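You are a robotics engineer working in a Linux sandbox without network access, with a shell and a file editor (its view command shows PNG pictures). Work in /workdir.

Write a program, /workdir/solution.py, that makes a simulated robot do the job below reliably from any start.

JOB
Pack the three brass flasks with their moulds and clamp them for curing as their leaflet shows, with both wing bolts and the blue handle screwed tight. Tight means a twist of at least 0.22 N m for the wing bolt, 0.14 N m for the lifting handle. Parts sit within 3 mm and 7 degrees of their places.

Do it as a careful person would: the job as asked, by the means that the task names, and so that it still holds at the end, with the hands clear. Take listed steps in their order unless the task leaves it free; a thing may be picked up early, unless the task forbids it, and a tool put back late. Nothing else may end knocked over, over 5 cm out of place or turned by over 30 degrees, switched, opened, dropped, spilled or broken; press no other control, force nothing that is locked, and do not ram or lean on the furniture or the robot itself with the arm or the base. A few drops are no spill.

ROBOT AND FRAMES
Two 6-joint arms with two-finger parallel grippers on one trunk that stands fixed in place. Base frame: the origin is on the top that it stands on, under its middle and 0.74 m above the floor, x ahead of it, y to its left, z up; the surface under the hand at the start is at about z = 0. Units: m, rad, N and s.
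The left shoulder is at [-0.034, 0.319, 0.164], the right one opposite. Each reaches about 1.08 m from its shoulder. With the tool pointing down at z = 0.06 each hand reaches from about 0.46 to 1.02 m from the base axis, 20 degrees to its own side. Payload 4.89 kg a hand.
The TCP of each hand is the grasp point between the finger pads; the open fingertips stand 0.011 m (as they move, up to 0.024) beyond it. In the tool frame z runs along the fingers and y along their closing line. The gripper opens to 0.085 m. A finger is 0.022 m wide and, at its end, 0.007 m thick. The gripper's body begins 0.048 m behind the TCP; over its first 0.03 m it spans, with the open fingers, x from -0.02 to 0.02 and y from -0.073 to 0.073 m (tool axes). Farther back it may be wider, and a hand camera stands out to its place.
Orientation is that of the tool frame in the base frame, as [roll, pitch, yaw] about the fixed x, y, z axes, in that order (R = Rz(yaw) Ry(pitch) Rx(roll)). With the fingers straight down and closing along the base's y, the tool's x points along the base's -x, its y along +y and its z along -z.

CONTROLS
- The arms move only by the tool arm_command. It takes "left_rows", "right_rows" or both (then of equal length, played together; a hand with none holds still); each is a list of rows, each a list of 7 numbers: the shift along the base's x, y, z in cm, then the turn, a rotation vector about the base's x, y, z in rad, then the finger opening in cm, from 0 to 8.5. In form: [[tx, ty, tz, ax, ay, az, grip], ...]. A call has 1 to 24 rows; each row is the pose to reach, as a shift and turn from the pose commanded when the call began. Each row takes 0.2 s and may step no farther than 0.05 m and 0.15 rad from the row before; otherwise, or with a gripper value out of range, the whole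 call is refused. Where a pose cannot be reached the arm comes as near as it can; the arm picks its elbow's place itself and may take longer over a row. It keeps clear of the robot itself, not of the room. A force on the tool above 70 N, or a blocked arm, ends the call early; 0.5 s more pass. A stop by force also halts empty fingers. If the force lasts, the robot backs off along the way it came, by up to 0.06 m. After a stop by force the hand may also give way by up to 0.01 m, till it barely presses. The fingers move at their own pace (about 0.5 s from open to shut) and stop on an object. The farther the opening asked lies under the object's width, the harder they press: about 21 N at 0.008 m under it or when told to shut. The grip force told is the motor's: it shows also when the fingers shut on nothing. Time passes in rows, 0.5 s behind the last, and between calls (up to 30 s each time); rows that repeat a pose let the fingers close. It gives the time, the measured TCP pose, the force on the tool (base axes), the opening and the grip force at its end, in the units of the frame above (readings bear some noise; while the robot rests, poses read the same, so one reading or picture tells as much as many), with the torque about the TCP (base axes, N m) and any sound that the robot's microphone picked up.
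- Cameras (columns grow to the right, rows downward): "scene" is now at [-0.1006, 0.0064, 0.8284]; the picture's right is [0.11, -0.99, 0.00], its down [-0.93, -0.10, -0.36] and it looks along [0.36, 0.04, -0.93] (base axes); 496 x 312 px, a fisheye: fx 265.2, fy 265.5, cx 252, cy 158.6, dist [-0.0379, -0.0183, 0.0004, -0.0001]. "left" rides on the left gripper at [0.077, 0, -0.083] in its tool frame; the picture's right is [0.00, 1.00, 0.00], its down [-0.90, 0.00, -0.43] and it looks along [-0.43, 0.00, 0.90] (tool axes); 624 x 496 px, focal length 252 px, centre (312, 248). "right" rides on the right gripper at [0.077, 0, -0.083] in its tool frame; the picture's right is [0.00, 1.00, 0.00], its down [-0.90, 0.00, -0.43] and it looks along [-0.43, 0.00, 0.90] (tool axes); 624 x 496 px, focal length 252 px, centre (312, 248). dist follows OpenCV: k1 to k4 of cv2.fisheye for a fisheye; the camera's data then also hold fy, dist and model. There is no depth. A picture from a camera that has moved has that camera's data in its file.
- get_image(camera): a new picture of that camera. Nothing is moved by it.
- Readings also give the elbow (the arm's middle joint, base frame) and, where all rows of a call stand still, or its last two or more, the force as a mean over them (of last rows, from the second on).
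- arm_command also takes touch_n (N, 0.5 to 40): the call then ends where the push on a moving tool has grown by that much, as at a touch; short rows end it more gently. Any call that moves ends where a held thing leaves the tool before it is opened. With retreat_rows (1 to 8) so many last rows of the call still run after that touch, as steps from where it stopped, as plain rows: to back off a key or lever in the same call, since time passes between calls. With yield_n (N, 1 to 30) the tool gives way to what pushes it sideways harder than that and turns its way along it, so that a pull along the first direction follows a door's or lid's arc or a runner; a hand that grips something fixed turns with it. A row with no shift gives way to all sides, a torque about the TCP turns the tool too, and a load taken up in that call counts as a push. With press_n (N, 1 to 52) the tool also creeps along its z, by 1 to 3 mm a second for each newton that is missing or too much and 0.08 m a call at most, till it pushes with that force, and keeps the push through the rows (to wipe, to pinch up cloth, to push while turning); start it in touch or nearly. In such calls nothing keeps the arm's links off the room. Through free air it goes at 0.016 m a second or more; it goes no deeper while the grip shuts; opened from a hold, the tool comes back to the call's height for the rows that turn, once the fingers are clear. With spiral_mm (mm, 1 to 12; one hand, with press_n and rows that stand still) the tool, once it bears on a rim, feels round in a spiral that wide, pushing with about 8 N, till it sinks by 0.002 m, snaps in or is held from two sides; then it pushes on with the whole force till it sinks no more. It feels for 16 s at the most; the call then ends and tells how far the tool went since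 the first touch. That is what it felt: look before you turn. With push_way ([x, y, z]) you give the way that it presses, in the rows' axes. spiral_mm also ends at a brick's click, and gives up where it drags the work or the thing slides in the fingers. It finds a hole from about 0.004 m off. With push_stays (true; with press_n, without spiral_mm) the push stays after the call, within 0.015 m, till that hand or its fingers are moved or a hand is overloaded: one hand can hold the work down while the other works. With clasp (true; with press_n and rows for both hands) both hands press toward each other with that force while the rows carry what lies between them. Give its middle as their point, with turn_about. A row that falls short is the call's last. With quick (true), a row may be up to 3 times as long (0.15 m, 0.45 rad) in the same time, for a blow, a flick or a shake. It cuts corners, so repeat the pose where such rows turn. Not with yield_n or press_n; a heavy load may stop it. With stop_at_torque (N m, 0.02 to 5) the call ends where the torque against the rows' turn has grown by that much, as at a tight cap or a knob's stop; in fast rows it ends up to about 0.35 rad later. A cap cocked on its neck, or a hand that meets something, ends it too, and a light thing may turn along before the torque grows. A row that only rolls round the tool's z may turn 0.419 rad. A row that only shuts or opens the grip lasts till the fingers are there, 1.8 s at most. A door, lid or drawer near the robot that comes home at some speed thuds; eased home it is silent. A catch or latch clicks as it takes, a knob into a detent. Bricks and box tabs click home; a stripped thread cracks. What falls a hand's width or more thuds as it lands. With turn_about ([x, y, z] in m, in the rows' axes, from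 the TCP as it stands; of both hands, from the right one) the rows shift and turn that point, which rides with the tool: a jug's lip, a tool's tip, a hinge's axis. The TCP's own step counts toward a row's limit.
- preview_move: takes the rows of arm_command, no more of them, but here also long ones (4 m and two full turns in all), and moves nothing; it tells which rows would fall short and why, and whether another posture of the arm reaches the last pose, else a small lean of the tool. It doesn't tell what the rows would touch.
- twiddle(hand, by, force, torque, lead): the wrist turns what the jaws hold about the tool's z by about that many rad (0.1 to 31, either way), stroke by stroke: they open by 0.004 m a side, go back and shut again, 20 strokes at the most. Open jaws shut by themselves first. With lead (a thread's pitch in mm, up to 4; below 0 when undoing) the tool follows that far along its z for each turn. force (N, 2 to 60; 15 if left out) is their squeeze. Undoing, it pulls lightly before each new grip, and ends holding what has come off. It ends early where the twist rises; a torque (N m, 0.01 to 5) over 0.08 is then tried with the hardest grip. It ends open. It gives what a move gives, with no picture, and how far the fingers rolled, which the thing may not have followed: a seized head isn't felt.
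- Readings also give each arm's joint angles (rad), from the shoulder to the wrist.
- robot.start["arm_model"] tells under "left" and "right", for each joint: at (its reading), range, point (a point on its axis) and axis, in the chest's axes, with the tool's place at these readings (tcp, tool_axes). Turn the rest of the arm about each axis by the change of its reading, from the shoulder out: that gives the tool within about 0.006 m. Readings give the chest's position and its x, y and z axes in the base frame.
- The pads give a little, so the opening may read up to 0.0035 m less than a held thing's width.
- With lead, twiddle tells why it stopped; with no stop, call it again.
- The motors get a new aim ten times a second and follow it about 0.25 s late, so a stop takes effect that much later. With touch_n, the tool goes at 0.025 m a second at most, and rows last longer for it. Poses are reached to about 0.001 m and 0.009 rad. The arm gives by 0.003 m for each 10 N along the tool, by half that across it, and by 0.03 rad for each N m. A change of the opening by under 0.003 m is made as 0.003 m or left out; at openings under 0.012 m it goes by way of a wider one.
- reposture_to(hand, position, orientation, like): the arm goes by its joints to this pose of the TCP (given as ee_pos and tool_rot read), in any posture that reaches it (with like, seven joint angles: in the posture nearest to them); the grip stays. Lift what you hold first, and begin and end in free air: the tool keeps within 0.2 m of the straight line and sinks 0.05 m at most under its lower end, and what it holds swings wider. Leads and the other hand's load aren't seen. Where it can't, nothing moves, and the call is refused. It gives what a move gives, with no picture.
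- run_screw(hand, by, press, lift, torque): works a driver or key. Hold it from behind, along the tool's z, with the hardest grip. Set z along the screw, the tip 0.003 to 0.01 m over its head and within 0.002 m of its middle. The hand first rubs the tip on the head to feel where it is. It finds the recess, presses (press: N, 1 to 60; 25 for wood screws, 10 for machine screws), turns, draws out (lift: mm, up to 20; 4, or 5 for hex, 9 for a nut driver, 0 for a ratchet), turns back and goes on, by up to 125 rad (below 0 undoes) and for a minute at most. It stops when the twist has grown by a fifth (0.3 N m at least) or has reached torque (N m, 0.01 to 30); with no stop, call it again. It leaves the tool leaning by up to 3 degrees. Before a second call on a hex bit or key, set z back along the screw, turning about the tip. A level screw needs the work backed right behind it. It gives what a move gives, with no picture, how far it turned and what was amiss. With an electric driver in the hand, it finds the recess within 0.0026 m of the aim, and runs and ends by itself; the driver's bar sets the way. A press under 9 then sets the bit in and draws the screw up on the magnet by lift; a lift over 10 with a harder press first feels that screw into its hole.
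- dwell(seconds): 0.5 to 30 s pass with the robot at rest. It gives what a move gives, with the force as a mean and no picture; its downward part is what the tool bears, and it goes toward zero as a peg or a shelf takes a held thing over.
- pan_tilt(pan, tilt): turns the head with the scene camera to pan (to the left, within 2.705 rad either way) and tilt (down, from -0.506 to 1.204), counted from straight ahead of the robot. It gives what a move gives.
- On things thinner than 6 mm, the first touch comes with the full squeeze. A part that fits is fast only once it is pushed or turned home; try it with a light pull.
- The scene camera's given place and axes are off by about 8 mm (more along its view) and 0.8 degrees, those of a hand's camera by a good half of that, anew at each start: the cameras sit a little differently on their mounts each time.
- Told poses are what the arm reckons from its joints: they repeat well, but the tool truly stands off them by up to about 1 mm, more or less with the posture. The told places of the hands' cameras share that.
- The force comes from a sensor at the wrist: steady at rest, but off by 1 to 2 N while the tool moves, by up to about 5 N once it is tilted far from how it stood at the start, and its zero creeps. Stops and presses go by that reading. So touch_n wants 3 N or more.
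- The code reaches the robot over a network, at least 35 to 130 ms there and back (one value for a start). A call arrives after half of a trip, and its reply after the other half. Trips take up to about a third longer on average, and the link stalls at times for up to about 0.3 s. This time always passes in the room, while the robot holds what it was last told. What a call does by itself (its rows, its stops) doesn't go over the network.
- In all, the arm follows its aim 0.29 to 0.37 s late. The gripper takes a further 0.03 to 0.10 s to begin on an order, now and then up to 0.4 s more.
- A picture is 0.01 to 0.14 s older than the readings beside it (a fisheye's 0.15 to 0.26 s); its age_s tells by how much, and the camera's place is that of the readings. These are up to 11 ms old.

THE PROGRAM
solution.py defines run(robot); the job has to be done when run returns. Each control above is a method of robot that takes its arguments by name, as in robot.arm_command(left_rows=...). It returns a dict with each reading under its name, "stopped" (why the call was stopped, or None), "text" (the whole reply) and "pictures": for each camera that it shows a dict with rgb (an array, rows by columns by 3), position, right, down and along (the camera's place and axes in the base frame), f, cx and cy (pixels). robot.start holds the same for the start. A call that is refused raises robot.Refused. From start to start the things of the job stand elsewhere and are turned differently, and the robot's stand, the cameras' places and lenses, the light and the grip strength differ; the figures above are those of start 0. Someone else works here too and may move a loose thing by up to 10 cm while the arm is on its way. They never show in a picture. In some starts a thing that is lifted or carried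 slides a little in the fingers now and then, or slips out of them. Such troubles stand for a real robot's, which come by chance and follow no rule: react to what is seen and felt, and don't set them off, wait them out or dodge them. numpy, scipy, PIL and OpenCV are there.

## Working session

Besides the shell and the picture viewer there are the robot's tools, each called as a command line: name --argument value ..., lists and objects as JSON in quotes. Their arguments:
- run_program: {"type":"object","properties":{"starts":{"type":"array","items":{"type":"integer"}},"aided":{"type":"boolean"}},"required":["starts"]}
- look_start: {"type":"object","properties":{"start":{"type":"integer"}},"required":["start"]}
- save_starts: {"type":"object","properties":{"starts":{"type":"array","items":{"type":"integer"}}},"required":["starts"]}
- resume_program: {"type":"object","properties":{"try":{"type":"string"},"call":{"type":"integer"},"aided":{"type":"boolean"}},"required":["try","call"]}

Start 0 reads:
clock: 0.0
left_ee_pos: [0.3841, -0.061, 0.3041]
left_tool_rot: [-3.141, 0.002, -3.141]
left_force: [0.0, 0.0, 0.0]
left_ft_torque: [0.0, 0.0, 0.0]
left_grip_width: 0.0852
left_grasp_force: 0.1
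left_joint angles: [0.745, 0.175, 0.0, 1.491, 1.667, 1.573, 0.745]
left_elbow: [0.109, 0.3651, 0.583]
right_ee_pos: [0.3059, -0.3629, 0.2894]
right_tool_rot: [3.142, 0.0, 3.142]
right_force: [0.0, 0.0, 0.0]
right_ft_torque: [0.0, 0.0, 0.0]
right_grip_width: 0.0852
right_grasp_force: 0.1
right_joint angles: [-0.332, -0.707, 0.0, 2.164, 1.459, 1.571, -0.332]
right_elbow: [-0.198, -0.323, 0.4872]
chest position: [0.0, -0.0001, 0.164]
chest axes: [[1.0, 0.0, 0.0], [0.0, 1.0, 0.0], [0.0, 0.0, 1.0]]
head pan, tilt: [0.106, 1.201]
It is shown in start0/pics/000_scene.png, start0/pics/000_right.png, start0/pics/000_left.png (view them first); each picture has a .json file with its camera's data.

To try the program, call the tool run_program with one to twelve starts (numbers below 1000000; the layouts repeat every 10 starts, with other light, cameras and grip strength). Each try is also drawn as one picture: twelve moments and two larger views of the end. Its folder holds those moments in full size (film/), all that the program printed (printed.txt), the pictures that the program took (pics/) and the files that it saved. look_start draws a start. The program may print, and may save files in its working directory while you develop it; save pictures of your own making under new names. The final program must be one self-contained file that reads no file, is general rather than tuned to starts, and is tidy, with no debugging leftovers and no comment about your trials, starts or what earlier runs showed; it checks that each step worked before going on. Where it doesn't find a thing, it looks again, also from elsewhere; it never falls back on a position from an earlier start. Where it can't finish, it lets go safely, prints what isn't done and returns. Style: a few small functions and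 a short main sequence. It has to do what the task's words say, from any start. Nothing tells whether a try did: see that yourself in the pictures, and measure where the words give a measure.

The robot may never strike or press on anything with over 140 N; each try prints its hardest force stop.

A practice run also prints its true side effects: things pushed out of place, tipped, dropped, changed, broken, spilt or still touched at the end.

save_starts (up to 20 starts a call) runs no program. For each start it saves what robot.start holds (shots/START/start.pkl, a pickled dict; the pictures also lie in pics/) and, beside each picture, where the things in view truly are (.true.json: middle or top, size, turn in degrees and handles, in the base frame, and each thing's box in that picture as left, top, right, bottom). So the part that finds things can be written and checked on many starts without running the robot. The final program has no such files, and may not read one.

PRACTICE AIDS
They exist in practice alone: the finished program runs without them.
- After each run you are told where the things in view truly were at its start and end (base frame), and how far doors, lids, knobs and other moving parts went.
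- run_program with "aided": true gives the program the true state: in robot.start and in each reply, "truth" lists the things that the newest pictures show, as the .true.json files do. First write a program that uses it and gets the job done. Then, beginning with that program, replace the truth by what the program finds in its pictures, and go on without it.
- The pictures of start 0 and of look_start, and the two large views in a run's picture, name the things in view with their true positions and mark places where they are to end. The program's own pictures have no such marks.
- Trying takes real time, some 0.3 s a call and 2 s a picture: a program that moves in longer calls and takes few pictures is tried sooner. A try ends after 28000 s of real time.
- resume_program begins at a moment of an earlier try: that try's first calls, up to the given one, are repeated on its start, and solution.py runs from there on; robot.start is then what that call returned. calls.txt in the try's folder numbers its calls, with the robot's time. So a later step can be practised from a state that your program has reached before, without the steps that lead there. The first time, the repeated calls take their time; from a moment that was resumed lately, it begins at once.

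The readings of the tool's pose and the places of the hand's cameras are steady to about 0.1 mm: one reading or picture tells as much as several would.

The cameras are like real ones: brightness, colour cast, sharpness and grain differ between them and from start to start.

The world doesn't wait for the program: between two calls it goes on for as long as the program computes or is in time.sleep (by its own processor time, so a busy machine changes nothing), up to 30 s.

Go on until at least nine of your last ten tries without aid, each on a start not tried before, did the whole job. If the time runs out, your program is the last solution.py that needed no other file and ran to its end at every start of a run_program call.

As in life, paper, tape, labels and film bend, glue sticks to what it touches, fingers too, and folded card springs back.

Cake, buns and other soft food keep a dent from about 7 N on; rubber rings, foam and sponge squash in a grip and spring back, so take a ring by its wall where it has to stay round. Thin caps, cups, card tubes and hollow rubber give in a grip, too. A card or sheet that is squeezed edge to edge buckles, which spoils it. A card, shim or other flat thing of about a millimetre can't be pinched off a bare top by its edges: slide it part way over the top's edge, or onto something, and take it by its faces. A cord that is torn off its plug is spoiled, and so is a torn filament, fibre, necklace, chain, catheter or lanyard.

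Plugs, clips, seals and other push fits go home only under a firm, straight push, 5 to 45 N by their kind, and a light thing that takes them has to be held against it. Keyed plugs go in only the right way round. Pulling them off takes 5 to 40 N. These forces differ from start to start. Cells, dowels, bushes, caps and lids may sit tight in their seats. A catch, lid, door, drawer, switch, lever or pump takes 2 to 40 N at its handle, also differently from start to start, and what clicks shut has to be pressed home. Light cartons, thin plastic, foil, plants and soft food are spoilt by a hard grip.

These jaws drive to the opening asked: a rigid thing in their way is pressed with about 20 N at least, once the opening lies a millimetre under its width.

```bash
cd /workdir; ls -laR . | head -50; cat start0/pics/*.json; nproc; free -g; python3 -c "import cv2, scipy, numpy; print(cv2.__version__, scipy.__version__, numpy.__version__)"; pip list 2>/dev/null
```

```text
.:
total 16
drwxr-xr-x  4 agent agent 4096 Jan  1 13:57 .
drwxr-xr-x 22 root  root  4096 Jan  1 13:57 ..
drwxr-xr-x  2 agent agent 4096 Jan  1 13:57 pics
drwxr-xr-x  3 agent agent 4096 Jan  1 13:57 start0

./pics:
total 8
drwxr-xr-x 2 agent agent 4096 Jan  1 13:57 .
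drwxr-xr-x 4 agent agent 4096 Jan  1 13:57 ..

./start0:
total 12
drwxr-xr-x 3 agent agent 4096 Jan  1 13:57 .
drwxr-xr-x 4 agent agent 4096 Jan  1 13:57 ..
drwxr-xr-x 2 agent agent 4096 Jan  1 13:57 pics

./start0/pics:
total 1088
drwxr-xr-x 2 agent agent   4096 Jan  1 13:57 .
drwxr-xr-x 3 agent agent   4096 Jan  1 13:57 ..
-rw-r--r-- 1 agent agent    196 Jan  1  1970 000_left.json
-rw-r--r-- 1 agent agent 400678 Jan  1  1970 000_left.png
-rw-r--r-- 1 agent agent    196 Jan  1  1970 000_right.json
-rw-r--r-- 1 agent agent 467039 Jan  1  1970 000_right.png
-rw-r--r-- 1 agent agent    275 Jan  1  1970 000_scene.json
-rw-r--r-- 1 agent agent 217245 Jan  1  1970 000_scene.png
{"position": [0.3065, -0.0612, 0.3858], "right": [0.0004, 1.0, -0.0004], "down": [0.9023, -0.0002, 0.431], "along": [0.431, -0.0005, -0.9023], "f": 252.3, "cx": 312.0, "cy": 248.0, "age_s": 0.024}{"position": [0.2296, -0.3631, 0.3728], "right": [0.0001, 1.0, 0.0007], "down": [0.9029, -0.0004, 0.4297], "along": [0.4297, 0.0006, -0.9029], "f": 252.3, "cx": 312.0, "cy": 248.0, "age_s": 0.045}{"position": [-0.1006, 0.0064, 0.8284], "right": [0.1063, -0.9943, 0.0], "down": [-0.9268, -0.0991, -0.3624], "along": [0.3603, 0.0385, -0.932], "f": 265.2, "cx": 252.0, "cy": 158.6, "fy": 265.5, "dist": [-0.0379, -0.0183, 0.0004, -0.0001], "model": "fisheye", "age_s": 0.23}2
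               total        used        free      shared  buff/cache   available
Mem:               3           0           3           0           0           3
Swap:              0           0           0
4.12.0 1.16.1 2.3.5
```

View /workdir/start0/pics/000_scene.png

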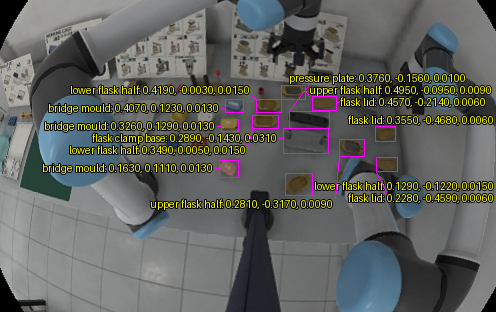

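View /workdir/start0/pics/000_right.png

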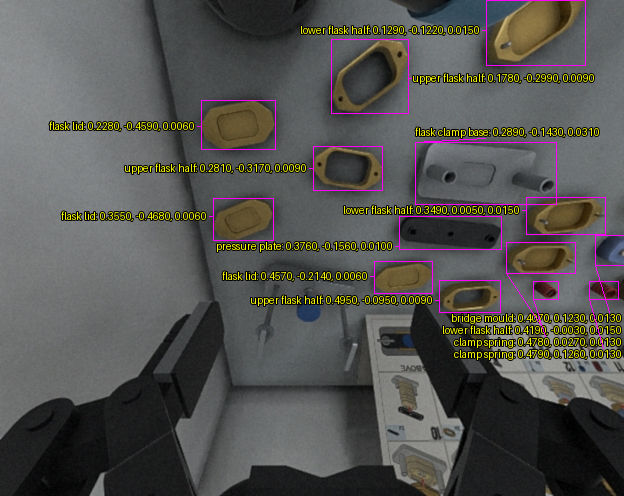

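View /workdir/start0/pics/000_left.png

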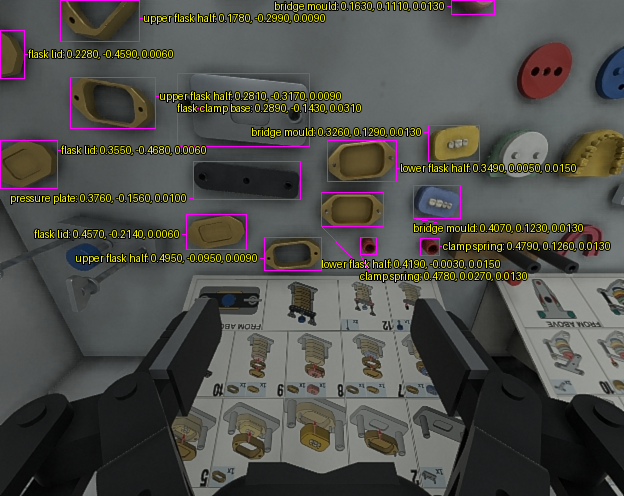

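save_starts --starts '[0,1,2,3,4,5,6,7,8,9]'

```text
shots/0: start.pkl, pics/000_scene.true.json, pics/000_right.true.json, pics/000_left.true.json
shots/1: start.pkl, pics/000_scene.true.json, pics/000_right.true.json, pics/000_left.true.json
shots/2: start.pkl, pics/000_scene.true.json, pics/000_right.true.json, pics/000_left.true.json
shots/3: start.pkl, pics/000_scene.true.json, pics/000_right.true.json, pics/000_left.true.json
shots/4: start.pkl, pics/000_scene.true.json, pics/000_right.true.json, pics/000_left.true.json
shots/5: start.pkl, pics/000_scene.true.json, pics/000_right.true.json, pics/000_left.true.json
shots/6: start.pkl, pics/000_scene.true.json, pics/000_right.true.json, pics/000_left.true.json
shots/7: start.pkl, pics/000_scene.true.json, pics/000_right.true.json, pics/000_left.true.json
shots/8: start.pkl, pics/000_scene.true.json, pics/000_right.true.json, pics/000_left.true.json
shots/9: start.pkl, pics/000_scene.true.json, pics/000_right.true.json, pics/000_left.true.json
```

look_start --start 1

```text
clock: 0.0
left_ee_pos: [0.3886, -0.021, 0.3708]
left_tool_rot: [3.141, 0.0, -3.14]
left_force: [0.0, 0.0, 0.0]
left_ft_torque: [0.0, 0.0, 0.0]
left_grip_width: 0.0852
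left_grasp_force: 0.1
left_joint angles: [0.684, 0.099, 0.0, 1.405, 1.504, 1.571, 0.686]
left_elbow: [0.088, 0.3879, 0.5869]
right_ee_pos: [0.2812, -0.3819, 0.2836]
right_tool_rot: [-3.142, -0.003, 3.14]
right_force: [0.0, 0.0, 0.0]
right_ft_torque: [0.0, 0.0, 0.0]
right_grip_width: 0.0852
right_grasp_force: 0.2
right_joint angles: [-0.468, -0.801, 0.0, 2.203, 1.396, 1.573, -0.466]
right_elbow: [-0.2089, -0.2762, 0.46]
chest position: [0.0, 0.0002, 0.1642]
chest axes: [[1.0, 0.0, 0.0], [0.0, 1.0, 0.0], [0.0, 0.0, 1.0]]
head pan, tilt: [-0.646, 0.976]
pictures: runs/002_start1/pics/000_scene.png, runs/002_start1/pics/000_right.png, runs/002_start1/pics/000_left.png
```

```bash
cd /workdir; cat shots/0/pics/000_scene.true.json; echo; cat shots/0/pics/000_right.true.json | head -c 1500; echo; python3 -c "
import pickle
d=pickle.load(open('shots/0/start.pkl','rb'))
for k,v in d.items():
    if k=='pictures':
        for c,p in v.items(): print(c,{a:(b if a!='rgb' else b.shape) for a,b in p.items()})
    else: print(k,v)
"; ls shots/0/pics; pip list 2>/dev/null; python3 --version
```

```text
{"time_s": 0.0, "things": [{"name": "flask clamp base", "centre": [0.289, -0.143, 0.031], "size": [0.148, 0.072, 0.062], "yaw": -95.0, "tilt": 0, "foot_top_z": [0.0, 0.062], "box": [283, 128, 328, 153]}, {"name": "lower flask half", "centre": [0.129, -0.122, 0.015], "size": [0.092, 0.048, 0.029], "yaw": -56.0, "tilt": 0, "foot_top_z": [0.0, 0.029], "box": [285, 173, 312, 195]}, {"name": "bridge mould", "centre": [0.326, 0.129, 0.013], "size": [0.058, 0.038, 0.026], "yaw": -81.0, "tilt": 0, "foot_top_z": [0.0, 0.026], "box": [221, 119, 238, 131]}, {"name": "upper flask half", "centre": [0.178, -0.299, 0.009], "size": [0.092, 0.048, 0.018], "yaw": -56.0, "tilt": 0, "foot_top_z": [0.0, 0.018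]}, {"name": "flask lid", "centre": [0.228, -0.459, 0.006], "size": [0.092, 0.048, 0.012], "yaw": -81.0, "tilt": 0, "foot_top_z": [0.0, 0.012], "box": [376, 157, 397, 171]}, {"name": "lower flask half", "centre": [0.349, 0.005, 0.015], "size": [0.092, 0.048, 0.029], "yaw": -83.0, "tilt": 0, "foot_top_z": [0.0, 0.029], "box": [252, 115, 278, 128]}, {"name": "bridge mould", "centre": [0.407, 0.123, 0.013], "size": [0.058, 0.038, 0.027], "yaw": -104.0, "tilt": 0, "foot_top_z": [0.0, 0.027], "box": [225, 99, 243, 112]}, {"name": "upper flask half", "centre": [0.281, -0.317, 0.009], "size": [0.092, 0.048, 0.018], "yaw": -99.0, "tilt": 0, "foot_top_z": [0.0, 0.018], "box": [339, 139, 364, 156]}, {"name": "flask lid", "centre": [0.355, -0.468, 0.006], "size": [0.092, 0.048, 0.012], "yaw": -68.0, "tilt": 0, "foot_top_z": [0.0, 0.012], "box": [375, 126, 395, 141]}, {"name": "lower flask half", "centre": [0.419, -0.003, 0.015], "size": [0.092, 0.048, 0.029], "yaw": -90.0, "tilt": 0, "foot_top_z": [0.0, 0.029], "box": [256, 99, 281, 112]}, {"name": "bridge mould", "centre": [0.163, 0.111, 0.013], "size": [0.058, 0.038, 0.026], "yaw": -114.0, "tilt": 0, "foot_top_z": [0.0, 0.026], "box": [219, 160, 238, 177]}, {"name": "upper flask half", "centre": [0.495, -0.095, 0.009], "size": [0.092, 0.048, 0.018], "yaw": -83.0, "tilt": 0, "foot_top_z": [0.0, 0.018], "box": [281, 85, 305, 99]}, {"name": "flask lid", "centre": [0.457, -0.214, 0.006], "size": [0.092, 0.048, 0.012], "yaw": -79.0, "tilt": 0, "foot_top_z": [0.0, 0.012], "box": [312, 96, 336, 110]}, {"name": "pressure plate", "centre": [0.376, -0.156, 0.01], "size": [0.15, 0.038, 0.02], "yaw": -96.0, "tilt": 0, "foot_top_z": [0.0, 0.02], "box": [289, 111, 329, 128]}, {"name": "clamp spring", "centre": [0.478, 0.027, 0.013], "size": [0.021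, 0.021, 0.026], "yaw": -68.0, "tilt": 0, "foot_top_z": [0.0, 0.026]}, {"name": "clamp spring", "centre": [0.479, 0.126, 0.013], "size": [0.021, 0.021, 0.026], "yaw": -75.0, "tilt": 0, "foot_top_z": [0.0, 0.026]}]}
{"time_s": 0.0, "things": [{"name": "flask clamp base", "centre": [0.289, -0.143, 0.031], "size": [0.148, 0.072, 0.062], "yaw": -95.0, "tilt": 0, "foot_top_z": [0.0, 0.062], "box": [415, 142, 556, 204]}, {"name": "lower flask half", "centre": [0.129, -0.122, 0.015], "size": [0.092, 0.048, 0.029], "yaw": -56.0, "tilt": 0, "foot_top_z": [0.0, 0.029], "box": [486, 0, 585, 65]}, {"name": "bridge mould", "centre": [0.326, 0.129, 0.013], "size": [0.058, 0.038, 0.026], "yaw": -81.0, "tilt": 0, "foot_top_z": [0.0, 0.026]}, {"name": "upper flask half", "centre": [0.178, -0.299, 0.009], "size": [0.092, 0.048, 0.018], "yaw": -56.0, "tilt": 0, "foot_top_z": [0.0, 0.018], "box": [331, 39, 408, 113]}, {"name": "flask lid", "centre": [0.228, -0.459, 0.006], "size": [0.092, 0.048, 0.012], "yaw": -81.0, "tilt": 0, "foot_top_z": [0.0, 0.012], "box": [201, 100, 275, 149]}, {"name": "lower flask half", "centre": [0.349, 0.005, 0.015], "size": [0.092, 0.048, 0.029], "yaw": -83.0, "tilt": 0, "foot_top_z": [0.0, 0.029], "box": [526, 197, 605, 234]}, {"name": "bridge mould", "centre": [0.407, 0.123, 0.013], "size": [0.058, 0.038, 0.027], "yaw": -104.0, "tilt": 0, "foot_top_z": [0.0, 0.027], "box": [595, 235, 624, 265]}, {"name": "upper flask half", "centre": [0.281, -0.317, 0.009], "size": [0.092, 0.048, 0.018], "yaw": -99.0, "tilt": 0, "foot_top_z": [0.0, 0.018], "box": [313, 146, 382, 190]}, {"name": "flask lid", "centre": [0.355, -0.468, 0.006], "size": [0.092, 0.048, 0.012], "yaw": -68.0, "tilt"
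stopped None
text clock: 0.0
left_ee_pos: [0.3841, -0.061, 0.3041]
left_tool_rot: [-3.141, 0.002, -3.141]
left_force: [0.0, 0.0, 0.0]
left_ft_torque: [0.0, 0.0, 0.0]
left_grip_width: 0.0852
left_grasp_force: 0.1
left_joint angles: [0.745, 0.175, 0.0, 1.491, 1.667, 1.573, 0.745]
left_elbow: [0.109, 0.3651, 0.583]
right_ee_pos: [0.3059, -0.3629, 0.2894]
right_tool_rot: [3.142, 0.0, 3.142]
right_force: [0.0, 0.0, 0.0]
right_ft_torque: [0.0, 0.0, 0.0]
right_grip_width: 0.0852
right_grasp_force: 0.1
right_joint angles: [-0.332, -0.707, 0.0, 2.164, 1.459, 1.571, -0.332]
right_elbow: [-0.198, -0.323, 0.4872]
chest position: [0.0, -0.0001, 0.164]
chest axes: [[1.0, 0.0, 0.0], [0.0, 1.0, 0.0], [0.0, 0.0, 1.0]]
head pan, tilt: [0.106, 1.201]
clock 0.0
left_ee_pos [0.3841, -0.061, 0.3041]
left_tool_rot [-3.141, 0.002, -3.141]
left_force [0.0, 0.0, 0.0]
left_ft_torque [0.0, 0.0, 0.0]
left_grip_width 0.0852
left_grasp_force 0.1
left_joint angles [0.745, 0.175, 0.0, 1.491, 1.667, 1.573, 0.745]
left_elbow [0.109, 0.3651, 0.583]
right_ee_pos [0.3059, -0.3629, 0.2894]
right_tool_rot [3.142, 0.0, 3.142]
right_force [0.0, 0.0, 0.0]
right_ft_torque [0.0, 0.0, 0.0]
right_grip_width 0.0852
right_grasp_force 0.1
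right_joint angles [-0.332, -0.707, 0.0, 2.164, 1.459, 1.571, -0.332]
right_elbow [-0.198, -0.323, 0.4872]
chest position [0.0, -0.0001, 0.164]
chest axes [[1.0, 0.0, 0.0], [0.0, 1.0, 0.0], [0.0, 0.0, 1.0]]
head pan, tilt [0.106, 1.201]
scene {'position': array([-0.1006,  0.0064,  0.8284]), 'right': array([ 0.1063, -0.9943,  0.    ]), 'down': array([-0.9268, -0.0991, -0.3624]), 'along': array([ 0.3603,  0.0385, -0.932 ]), 'f': 265.2, 'cx': 252.0, 'cy': 158.6, 'fy': 265.5, 'dist': array([-0.0379, -0.0183,  0.0004, -0.0001]), 'model': 'fisheye', 'age_s': 0.23, 'rgb': (312, 496, 3)}
right {'position': array([ 0.2296, -0.3631,  0.3728]), 'right': array([1.e-04, 1.e+00, 7.e-04]), 'down': array([ 9.029e-01, -4.000e-04,  4.297e-01]), 'along': array([ 4.297e-01,  6.000e-04, -9.029e-01]), 'f': 252.3, 'cx': 312.0, 'cy': 248.0, 'age_s': 0.045, 'rgb': (496, 624, 3)}
left {'position': array([ 0.3065, -0.0612,  0.3858]), 'right': array([ 4.e-04,  1.e+00, -4.e-04]), 'down': array([ 9.023e-01, -2.000e-04,  4.310e-01]), 'along': array([ 4.310e-01, -5.000e-04, -9.023e-01]), 'f': 252.3, 'cx': 312.0, 'cy': 248.0, 'age_s': 0.024, 'rgb': (496, 624, 3)}
arm_model {'left': {'at': [0.74526, 0.17383, 0.0, 1.49121, 1.66714, 1.57184, 0.74456], 'range': [[-2.96706, 2.96706], [-1.65806, 1.95477], [0.0, 0.0], [0.03491, 2.86234], [-1.15192, 4.76475], [-2.96706, 2.96706], [-3.05433, 3.05433]], 'point': [[0.06, 0.42, 0.0], [-0.0336, 0.3186, 0.0], [-0.0336, 0.3186, 0.0], [0.1093, 0.365, 0.4186], [0.3961, 0.1004, 0.3818], [0.31, 0.007, 0.3818], [0.3837, -0.0609, 0.282]], 'axis': [[0.0, 0.0, -1.0], [0.6781, 0.7349, 0.0], [0.0, 0.0, 0.0], [0.6781, 0.7349, 0.0], [-0.6781, -0.7349, 0.0], [0.7349, -0.6781, 0.0021], [-0.0023, 0.0007, 1.0]], 'slides': [False, False, False, False, False, False, False], 'tcp': [0.384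, -0.061, 0.1399], 'tool_axes': [[-1.0, 0.0007, -0.0023], [0.0007, 1.0, -0.0007], [0.0023, -0.0007, -1.0]]}, 'right': {'at': [-0.33231, -0.70633, 0.0, 2.16438, 1.4584, 1.5701, -0.33179], 'range': [[-2.96706, 2.96706], [-1.65806, 1.95477], [0.0, 0.0], [0.03491, 2.86234], [-1.15192, 4.76475], [-2.96706, 2.96706], [-3.05433, 3.05433]], 'point': [[0.06, -0.42, 0.0], [0.105, -0.2895, 0.0], [0.105, -0.2895, 0.0], [-0.1985, -0.3234, 0.3234], [0.1698, -0.4505, 0.3675], [0.2112, -0.3304, 0.3675], [0.3058, -0.363, 0.2675]], 'axis': [[0.0, 0.0, 1.0], [0.3262, 0.9453, 0.0], [0.0, 0.0, 0.0], [0.3262, 0.9453, 0.0], [-0.3262, -0.9453, 0.0], [-0.9453, 0.3262, -0.0004], [0.0006, 0.0005, -1.0]], 'slides': [False, False, False, False, False, False, False], 'tcp': [0.3058, -0.3629, 0.1255], 'tool_axes': [[-1.0, 0.0005, -0.0006], [0.0005, 1.0, 0.0005], [0.0006, 0.0005, -1.0]]}}
000_left.json
000_left.png
000_left.true.json
000_right.json
000_right.png
000_right.true.json
000_scene.json
000_scene.png
000_scene.true.json
Python 3.13.15
```

View /workdir/runs/002_start1/pics/000_scene.png

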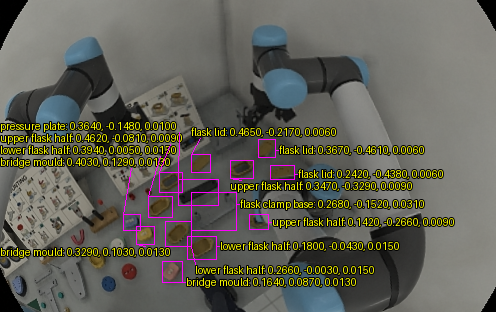

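```bash
cd /workdir; mkdir -p tmp; python3 -c "
import json,cv2,numpy as np
for s in range(10):
    seen={}
    for c in ['scene','right','left']:
        for t in json.load(open(f'shots/{s}/pics/000_{c}.true.json'))['things']:
            seen[(t['name'],tuple(t['centre']))]=t
    print('start',s,len(seen))
    for k in sorted(seen): 
        t=seen[k]; print('   ',t['name'],t['centre'],t['size'],t['yaw'],t['tilt'],{a:b for a,b in t.items() if a not in('name','centre','size','yaw','tilt','box','foot_top_z')})
for c in ['left','right','scene']:
  ims=[cv2.imread(f'shots/{s}/pics/000_{c}.png') for s in range(10)]
  cv2.imwrite(f'tmp/m_{c}_a.png',np.vstack([np.hstack(ims[0:3]),np.hstack(ims[3:6])]))
  cv2.imwrite(f'tmp/m_{c}_b.png',np.vstack([np.hstack(ims[6:8]),np.hstack(ims[8:10])]))
"
```

```text
start 0 16
    bridge mould [0.163, 0.111, 0.013] [0.058, 0.038, 0.026] -114.0 0 {}
    bridge mould [0.326, 0.129, 0.013] [0.058, 0.038, 0.026] -81.0 0 {}
    bridge mould [0.407, 0.123, 0.013] [0.058, 0.038, 0.027] -104.0 0 {}
    clamp spring [0.478, 0.027, 0.013] [0.021, 0.021, 0.026] -68.0 0 {}
    clamp spring [0.479, 0.126, 0.013] [0.021, 0.021, 0.026] -75.0 0 {}
    flask clamp base [0.289, -0.143, 0.031] [0.148, 0.072, 0.062] -95.0 0 {}
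    flask lid [0.228, -0.459, 0.006] [0.092, 0.048, 0.012] -81.0 0 {}
    flask lid [0.355, -0.468, 0.006] [0.092, 0.048, 0.012] -68.0 0 {}
    flask lid [0.457, -0.214, 0.006] [0.092, 0.048, 0.012] -79.0 0 {}
    lower flask half [0.129, -0.122, 0.015] [0.092, 0.048, 0.029] -56.0 0 {}
    lower flask half [0.349, 0.005, 0.015] [0.092, 0.048, 0.029] -83.0 0 {}
    lower flask half [0.419, -0.003, 0.015] [0.092, 0.048, 0.029] -90.0 0 {}
    pressure plate [0.376, -0.156, 0.01] [0.15, 0.038, 0.02] -96.0 0 {}
    upper flask half [0.178, -0.299, 0.009] [0.092, 0.048, 0.018] -56.0 0 {}
    upper flask half [0.281, -0.317, 0.009] [0.092, 0.048, 0.018] -99.0 0 {}
    upper flask half [0.495, -0.095, 0.009] [0.092, 0.048, 0.018] -83.0 0 {}
start 1 16
    bridge mould [0.164, 0.087, 0.013] [0.058, 0.038, 0.026] -69.0 0 {}
    bridge mould [0.329, 0.103, 0.013] [0.058, 0.038, 0.026] -98.0 0 {}
    bridge mould [0.403, 0.129, 0.013] [0.058, 0.038, 0.027] -107.0 0 {}
    clamp spring [0.473, 0.013, 0.013] [0.021, 0.021, 0.026] -81.0 0 {}
    clamp spring [0.494, 0.081, 0.013] [0.021, 0.021, 0.026] -112.0 0 {}
    flask clamp base [0.268, -0.152, 0.031] [0.148, 0.072, 0.062] -92.0 0 {}
    flask lid [0.242, -0.438, 0.006] [0.092, 0.048, 0.012] -111.0 0 {}
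    flask lid [0.367, -0.461, 0.006] [0.092, 0.048, 0.012] -75.0 0 {}
    flask lid [0.465, -0.217, 0.006] [0.092, 0.048, 0.012] -77.0 0 {}
    lower flask half [0.18, -0.043, 0.015] [0.092, 0.048, 0.029] -93.0 0 {}
    lower flask half [0.266, -0.003, 0.015] [0.092, 0.048, 0.029] -78.0 0 {}
    lower flask half [0.394, 0.005, 0.015] [0.092, 0.048, 0.029] -86.0 0 {}
    pressure plate [0.364, -0.148, 0.01] [0.15, 0.038, 0.02] -97.0 0 {}
    upper flask half [0.142, -0.266, 0.009] [0.092, 0.048, 0.018] -108.0 0 {}
    upper flask half [0.347, -0.329, 0.009] [0.092, 0.048, 0.018] -98.0 0 {}
    upper flask half [0.462, -0.081, 0.009] [0.092, 0.048, 0.018] -89.0 0 {}
start 2 16
    bridge mould [0.147, 0.037, 0.013] [0.058, 0.038, 0.026] -100.0 0 {}
    bridge mould [0.344, 0.12, 0.013] [0.058, 0.038, 0.026] -96.0 0 {}
    bridge mould [0.408, 0.122, 0.013] [0.058, 0.038, 0.027] -74.0 0 {}
    clamp spring [0.413, -0.088, 0.013] [0.021, 0.021, 0.026] -83.0 0 {}
    clamp spring [0.483, 0.072, 0.013] [0.021, 0.021, 0.026] -71.0 0 {}
    flask clamp base [0.254, -0.151, 0.031] [0.148, 0.072, 0.062] -108.0 0 {}
    flask lid [0.141, -0.298, 0.006] [0.092, 0.048, 0.012] -113.0 0 {}
    flask lid [0.227, -0.454, 0.006] [0.092, 0.048, 0.012] -119.0 0 {}
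    flask lid [0.472, -0.234, 0.006] [0.092, 0.048, 0.012] -92.0 0 {}
    lower flask half [0.24, 0.003, 0.015] [0.092, 0.048, 0.029] -110.0 0 {}
    lower flask half [0.343, 0.007, 0.015] [0.092, 0.048, 0.029] -92.0 0 {}
    lower flask half [0.408, -0.005, 0.015] [0.092, 0.048, 0.029] -89.0 0 {}
    pressure plate [0.41, -0.198, 0.01] [0.15, 0.038, 0.02] -89.0 0 {}
    upper flask half [0.251, -0.294, 0.009] [0.092, 0.048, 0.018] -88.0 0 {}
    upper flask half [0.331, -0.321, 0.009] [0.092, 0.048, 0.018] -102.0 0 {}
    upper flask half [0.477, -0.086, 0.009] [0.092, 0.048, 0.018] -91.0 0 {}
start 3 16
    bridge mould [0.237, 0.145, 0.013] [0.058, 0.038, 0.026] -74.0 0 {}
    bridge mould [0.341, 0.121, 0.013] [0.058, 0.038, 0.026] -77.0 0 {}
    bridge mould [0.409, 0.107, 0.013] [0.058, 0.038, 0.027] -101.0 0 {}
    clamp spring [0.453, 0.031, 0.013] [0.021, 0.021, 0.026] -82.0 0 {}
    clamp spring [0.454, -0.014, 0.013] [0.021, 0.021, 0.026] -90.0 0 {}
    flask clamp base [0.286, -0.16, 0.031] [0.148, 0.072, 0.062] -92.0 0 {}
    flask lid [0.229, -0.435, 0.006] [0.092, 0.048, 0.012] -83.0 0 {}
    flask lid [0.33, -0.446, 0.006] [0.092, 0.048, 0.012] -75.0 0 {}
    flask lid [0.486, -0.222, 0.006] [0.092, 0.048, 0.012] -91.0 0 {}
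    lower flask half [0.192, -0.033, 0.015] [0.092, 0.048, 0.029] -111.0 0 {}
    lower flask half [0.276, -0.011, 0.015] [0.092, 0.048, 0.029] -83.0 0 {}
    lower flask half [0.389, 0.003, 0.015] [0.092, 0.048, 0.029] -93.0 0 {}
    pressure plate [0.409, -0.17, 0.01] [0.15, 0.038, 0.02] -87.0 0 {}
    upper flask half [0.129, -0.171, 0.009] [0.092, 0.048, 0.018] -87.0 0 {}
    upper flask half [0.367, -0.319, 0.009] [0.092, 0.048, 0.018] -57.0 0 {}
    upper flask half [0.487, -0.098, 0.009] [0.092, 0.048, 0.018] -90.0 0 {}
start 4 16
    bridge mould [0.168, 0.08, 0.013] [0.058, 0.038, 0.026] -96.0 0 {}
    bridge mould [0.409, 0.109, 0.013] [0.058, 0.038, 0.027] -89.0 0 {}
    bridge mould [0.439, 0.028, 0.013] [0.058, 0.038, 0.026] -80.0 0 {}
    clamp spring [0.446, -0.035, 0.013] [0.021, 0.021, 0.026] -92.0 0 {}
    clamp spring [0.462, 0.133, 0.013] [0.021, 0.021, 0.026] -78.0 0 {}
    flask clamp base [0.258, -0.157, 0.031] [0.148, 0.072, 0.062] -91.0 0 {}
    flask lid [0.261, -0.456, 0.006] [0.092, 0.048, 0.012] -97.0 0 {}
    flask lid [0.345, -0.451, 0.006] [0.092, 0.048, 0.012] -92.0 0 {}
    flask lid [0.483, -0.229, 0.006] [0.092, 0.048, 0.012] -90.0 0 {}
    lower flask half [0.161, -0.101, 0.015] [0.092, 0.048, 0.029] -90.0 0 {}
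    lower flask half [0.253, 0.006, 0.015] [0.092, 0.048, 0.029] -88.0 0 {}
    lower flask half [0.365, 0.004, 0.015] [0.092, 0.048, 0.029] -99.0 0 {}
    pressure plate [0.384, -0.153, 0.01] [0.15, 0.038, 0.02] -96.0 0 {}
    upper flask half [0.185, -0.312, 0.009] [0.092, 0.048, 0.018] -84.0 0 {}
    upper flask half [0.334, -0.312, 0.009] [0.092, 0.048, 0.018] -91.0 0 {}
    upper flask half [0.46, -0.119, 0.009] [0.092, 0.048, 0.018] -88.0 0 {}
start 5 16
    bridge mould [0.127, -0.008, 0.013] [0.058, 0.038, 0.026] -118.0 0 {}
    bridge mould [0.313, 0.092, 0.013] [0.058, 0.038, 0.026] -88.0 0 {}
    bridge mould [0.388, 0.135, 0.013] [0.058, 0.038, 0.027] -91.0 0 {}
    clamp spring [0.467, 0.128, 0.013] [0.021, 0.021, 0.026] -101.0 0 {}
    clamp spring [0.472, 0.028, 0.013] [0.021, 0.021, 0.026] -88.0 0 {}
    flask clamp base [0.265, -0.161, 0.031] [0.148, 0.072, 0.062] -86.0 0 {}
    flask lid [0.136, -0.303, 0.006] [0.092, 0.048, 0.012] -98.0 0 {}
    flask lid [0.295, -0.427, 0.006] [0.092, 0.048, 0.012] -57.0 0 {}
    flask lid [0.457, -0.212, 0.006] [0.092, 0.048, 0.012] -98.0 0 {}
    lower flask half [0.207, -0.016, 0.015] [0.092, 0.048, 0.029] -77.0 0 {}
    lower flask half [0.32, -0.007, 0.015] [0.092, 0.048, 0.029] -90.0 0 {}
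    lower flask half [0.393, 0.005, 0.015] [0.092, 0.048, 0.029] -99.0 0 {}
    pressure plate [0.361, -0.15, 0.01] [0.15, 0.038, 0.02] -74.0 0 {}
    upper flask half [0.23, -0.306, 0.009] [0.092, 0.048, 0.018] -92.0 0 {}
    upper flask half [0.319, -0.31, 0.009] [0.092, 0.048, 0.018] -104.0 0 {}
    upper flask half [0.466, -0.072, 0.009] [0.092, 0.048, 0.018] -86.0 0 {}
start 6 16
    bridge mould [0.15, -0.17, 0.013] [0.058, 0.038, 0.026] -109.0 0 {}
    bridge mould [0.325, -0.092, 0.013] [0.058, 0.038, 0.026] -106.0 0 {}
    bridge mould [0.442, -0.088, 0.013] [0.058, 0.038, 0.027] -96.0 0 {}
    clamp spring [0.467, -0.163, 0.013] [0.021, 0.021, 0.026] -82.0 0 {}
    clamp spring [0.476, -0.209, 0.013] [0.021, 0.021, 0.026] -98.0 0 {}
    flask clamp base [0.286, -0.361, 0.031] [0.148, 0.072, 0.062] -80.0 0 {}
    flask lid [0.18, -0.648, 0.006] [0.092, 0.048, 0.012] -74.0 0 {}
    flask lid [0.308, -0.626, 0.006] [0.092, 0.048, 0.012] -101.0 0 {}
    flask lid [0.488, -0.413, 0.006] [0.092, 0.048, 0.012] -84.0 0 {}
    lower flask half [0.18, -0.294, 0.015] [0.092, 0.048, 0.029] -97.0 0 {}
    lower flask half [0.281, -0.205, 0.015] [0.092, 0.048, 0.029] -104.0 0 {}
    lower flask half [0.384, -0.199, 0.015] [0.092, 0.048, 0.029] -88.0 0 {}
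    pressure plate [0.399, -0.361, 0.01] [0.15, 0.038, 0.02] -87.0 0 {}
    upper flask half [0.192, -0.491, 0.009] [0.092, 0.048, 0.018] -86.0 0 {}
    upper flask half [0.277, -0.511, 0.009] [0.092, 0.048, 0.018] -84.0 0 {}
    upper flask half [0.473, -0.291, 0.009] [0.092, 0.048, 0.018] -90.0 0 {}
start 7 16
    bridge mould [0.206, 0.126, 0.013] [0.058, 0.038, 0.026] -73.0 0 {}
    bridge mould [0.364, 0.131, 0.013] [0.058, 0.038, 0.026] -87.0 0 {}
    bridge mould [0.433, 0.114, 0.013] [0.058, 0.038, 0.027] -95.0 0 {}
    clamp spring [0.479, 0.035, 0.013] [0.021, 0.021, 0.026] -86.0 0 {}
    clamp spring [0.48, -0.018, 0.013] [0.021, 0.021, 0.026] -124.0 0 {}
    flask clamp base [0.297, -0.155, 0.031] [0.148, 0.072, 0.062] -77.0 0 {}
    flask lid [0.209, -0.465, 0.006] [0.092, 0.048, 0.012] -109.0 0 {}
    flask lid [0.317, -0.428, 0.006] [0.092, 0.048, 0.012] -108.0 0 {}
    flask lid [0.465, -0.226, 0.006] [0.092, 0.048, 0.012] -93.0 0 {}
    lower flask half [0.118, -0.056, 0.015] [0.092, 0.048, 0.029] -64.0 0 {}
    lower flask half [0.327, 0.001, 0.015] [0.092, 0.048, 0.029] -113.0 0 {}
    lower flask half [0.415, -0.004, 0.015] [0.092, 0.048, 0.029] -88.0 0 {}
    pressure plate [0.398, -0.194, 0.01] [0.15, 0.038, 0.02] -95.0 0 {}
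    upper flask half [0.175, -0.325, 0.009] [0.092, 0.048, 0.018] -119.0 0 {}
    upper flask half [0.307, -0.313, 0.009] [0.092, 0.048, 0.018] -84.0 0 {}
    upper flask half [0.475, -0.109, 0.009] [0.092, 0.048, 0.018] -89.0 0 {}
start 8 16
    bridge mould [0.22, 0.085, 0.013] [0.058, 0.038, 0.026] -68.0 0 {}
    bridge mould [0.41, 0.134, 0.013] [0.058, 0.038, 0.027] -77.0 0 {}
    bridge mould [0.419, 0.046, 0.013] [0.058, 0.038, 0.026] -84.0 0 {}
    clamp spring [0.488, 0.099, 0.013] [0.021, 0.021, 0.026] -100.0 0 {}
    clamp spring [0.501, 0.013, 0.013] [0.021, 0.021, 0.026] -79.0 0 {}
    flask clamp base [0.312, -0.159, 0.031] [0.148, 0.072, 0.062] -91.0 0 {}
    flask lid [0.266, -0.429, 0.006] [0.092, 0.048, 0.012] -92.0 0 {}
    flask lid [0.405, -0.405, 0.006] [0.092, 0.048, 0.012] -98.0 0 {}
    flask lid [0.48, -0.214, 0.006] [0.092, 0.048, 0.012] -82.0 0 {}
    lower flask half [0.142, -0.046, 0.015] [0.092, 0.048, 0.029] -100.0 0 {}
    lower flask half [0.22, -0.022, 0.015] [0.092, 0.048, 0.029] -99.0 0 {}
    lower flask half [0.396, -0.05, 0.015] [0.092, 0.048, 0.029] -89.0 0 {}
    pressure plate [0.4, -0.188, 0.01] [0.15, 0.038, 0.02] -96.0 0 {}
    upper flask half [0.191, -0.273, 0.009] [0.092, 0.048, 0.018] -60.0 0 {}
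    upper flask half [0.325, -0.297, 0.009] [0.092, 0.048, 0.018] -86.0 0 {}
    upper flask half [0.472, -0.063, 0.009] [0.092, 0.048, 0.018] -87.0 0 {}
start 9 16
    bridge mould [0.184, 0.111, 0.013] [0.058, 0.038, 0.026] -57.0 0 {}
    bridge mould [0.311, 0.116, 0.013] [0.058, 0.038, 0.026] -80.0 0 {}
    bridge mould [0.42, 0.116, 0.013] [0.058, 0.038, 0.027] -102.0 0 {}
    clamp spring [0.453, -0.031, 0.013] [0.021, 0.021, 0.026] -62.0 0 {}
    clamp spring [0.511, -0.065, 0.013] [0.021, 0.021, 0.026] -83.0 0 {}
    flask clamp base [0.263, -0.154, 0.031] [0.148, 0.072, 0.062] -100.0 0 {}
    flask lid [0.216, -0.447, 0.006] [0.092, 0.048, 0.012] -114.0 0 {}
    flask lid [0.313, -0.44, 0.006] [0.092, 0.048, 0.012] -99.0 0 {}
    flask lid [0.491, -0.278, 0.006] [0.092, 0.048, 0.012] -87.0 0 {}
    lower flask half [0.142, -0.019, 0.015] [0.092, 0.048, 0.029] -98.0 0 {}
    lower flask half [0.278, 0.0, 0.015] [0.092, 0.048, 0.029] -77.0 0 {}
    lower flask half [0.383, 0.0, 0.015] [0.092, 0.048, 0.029] -78.0 0 {}
    pressure plate [0.4, -0.143, 0.01] [0.15, 0.038, 0.02] -84.0 0 {}
    upper flask half [0.198, -0.314, 0.009] [0.092, 0.048, 0.018] -103.0 0 {}
    upper flask half [0.309, -0.311, 0.009] [0.092, 0.048, 0.018] -91.0 0 {}
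    upper flask half [0.471, -0.157, 0.009] [0.092, 0.048, 0.018] -96.0 0 {}
```

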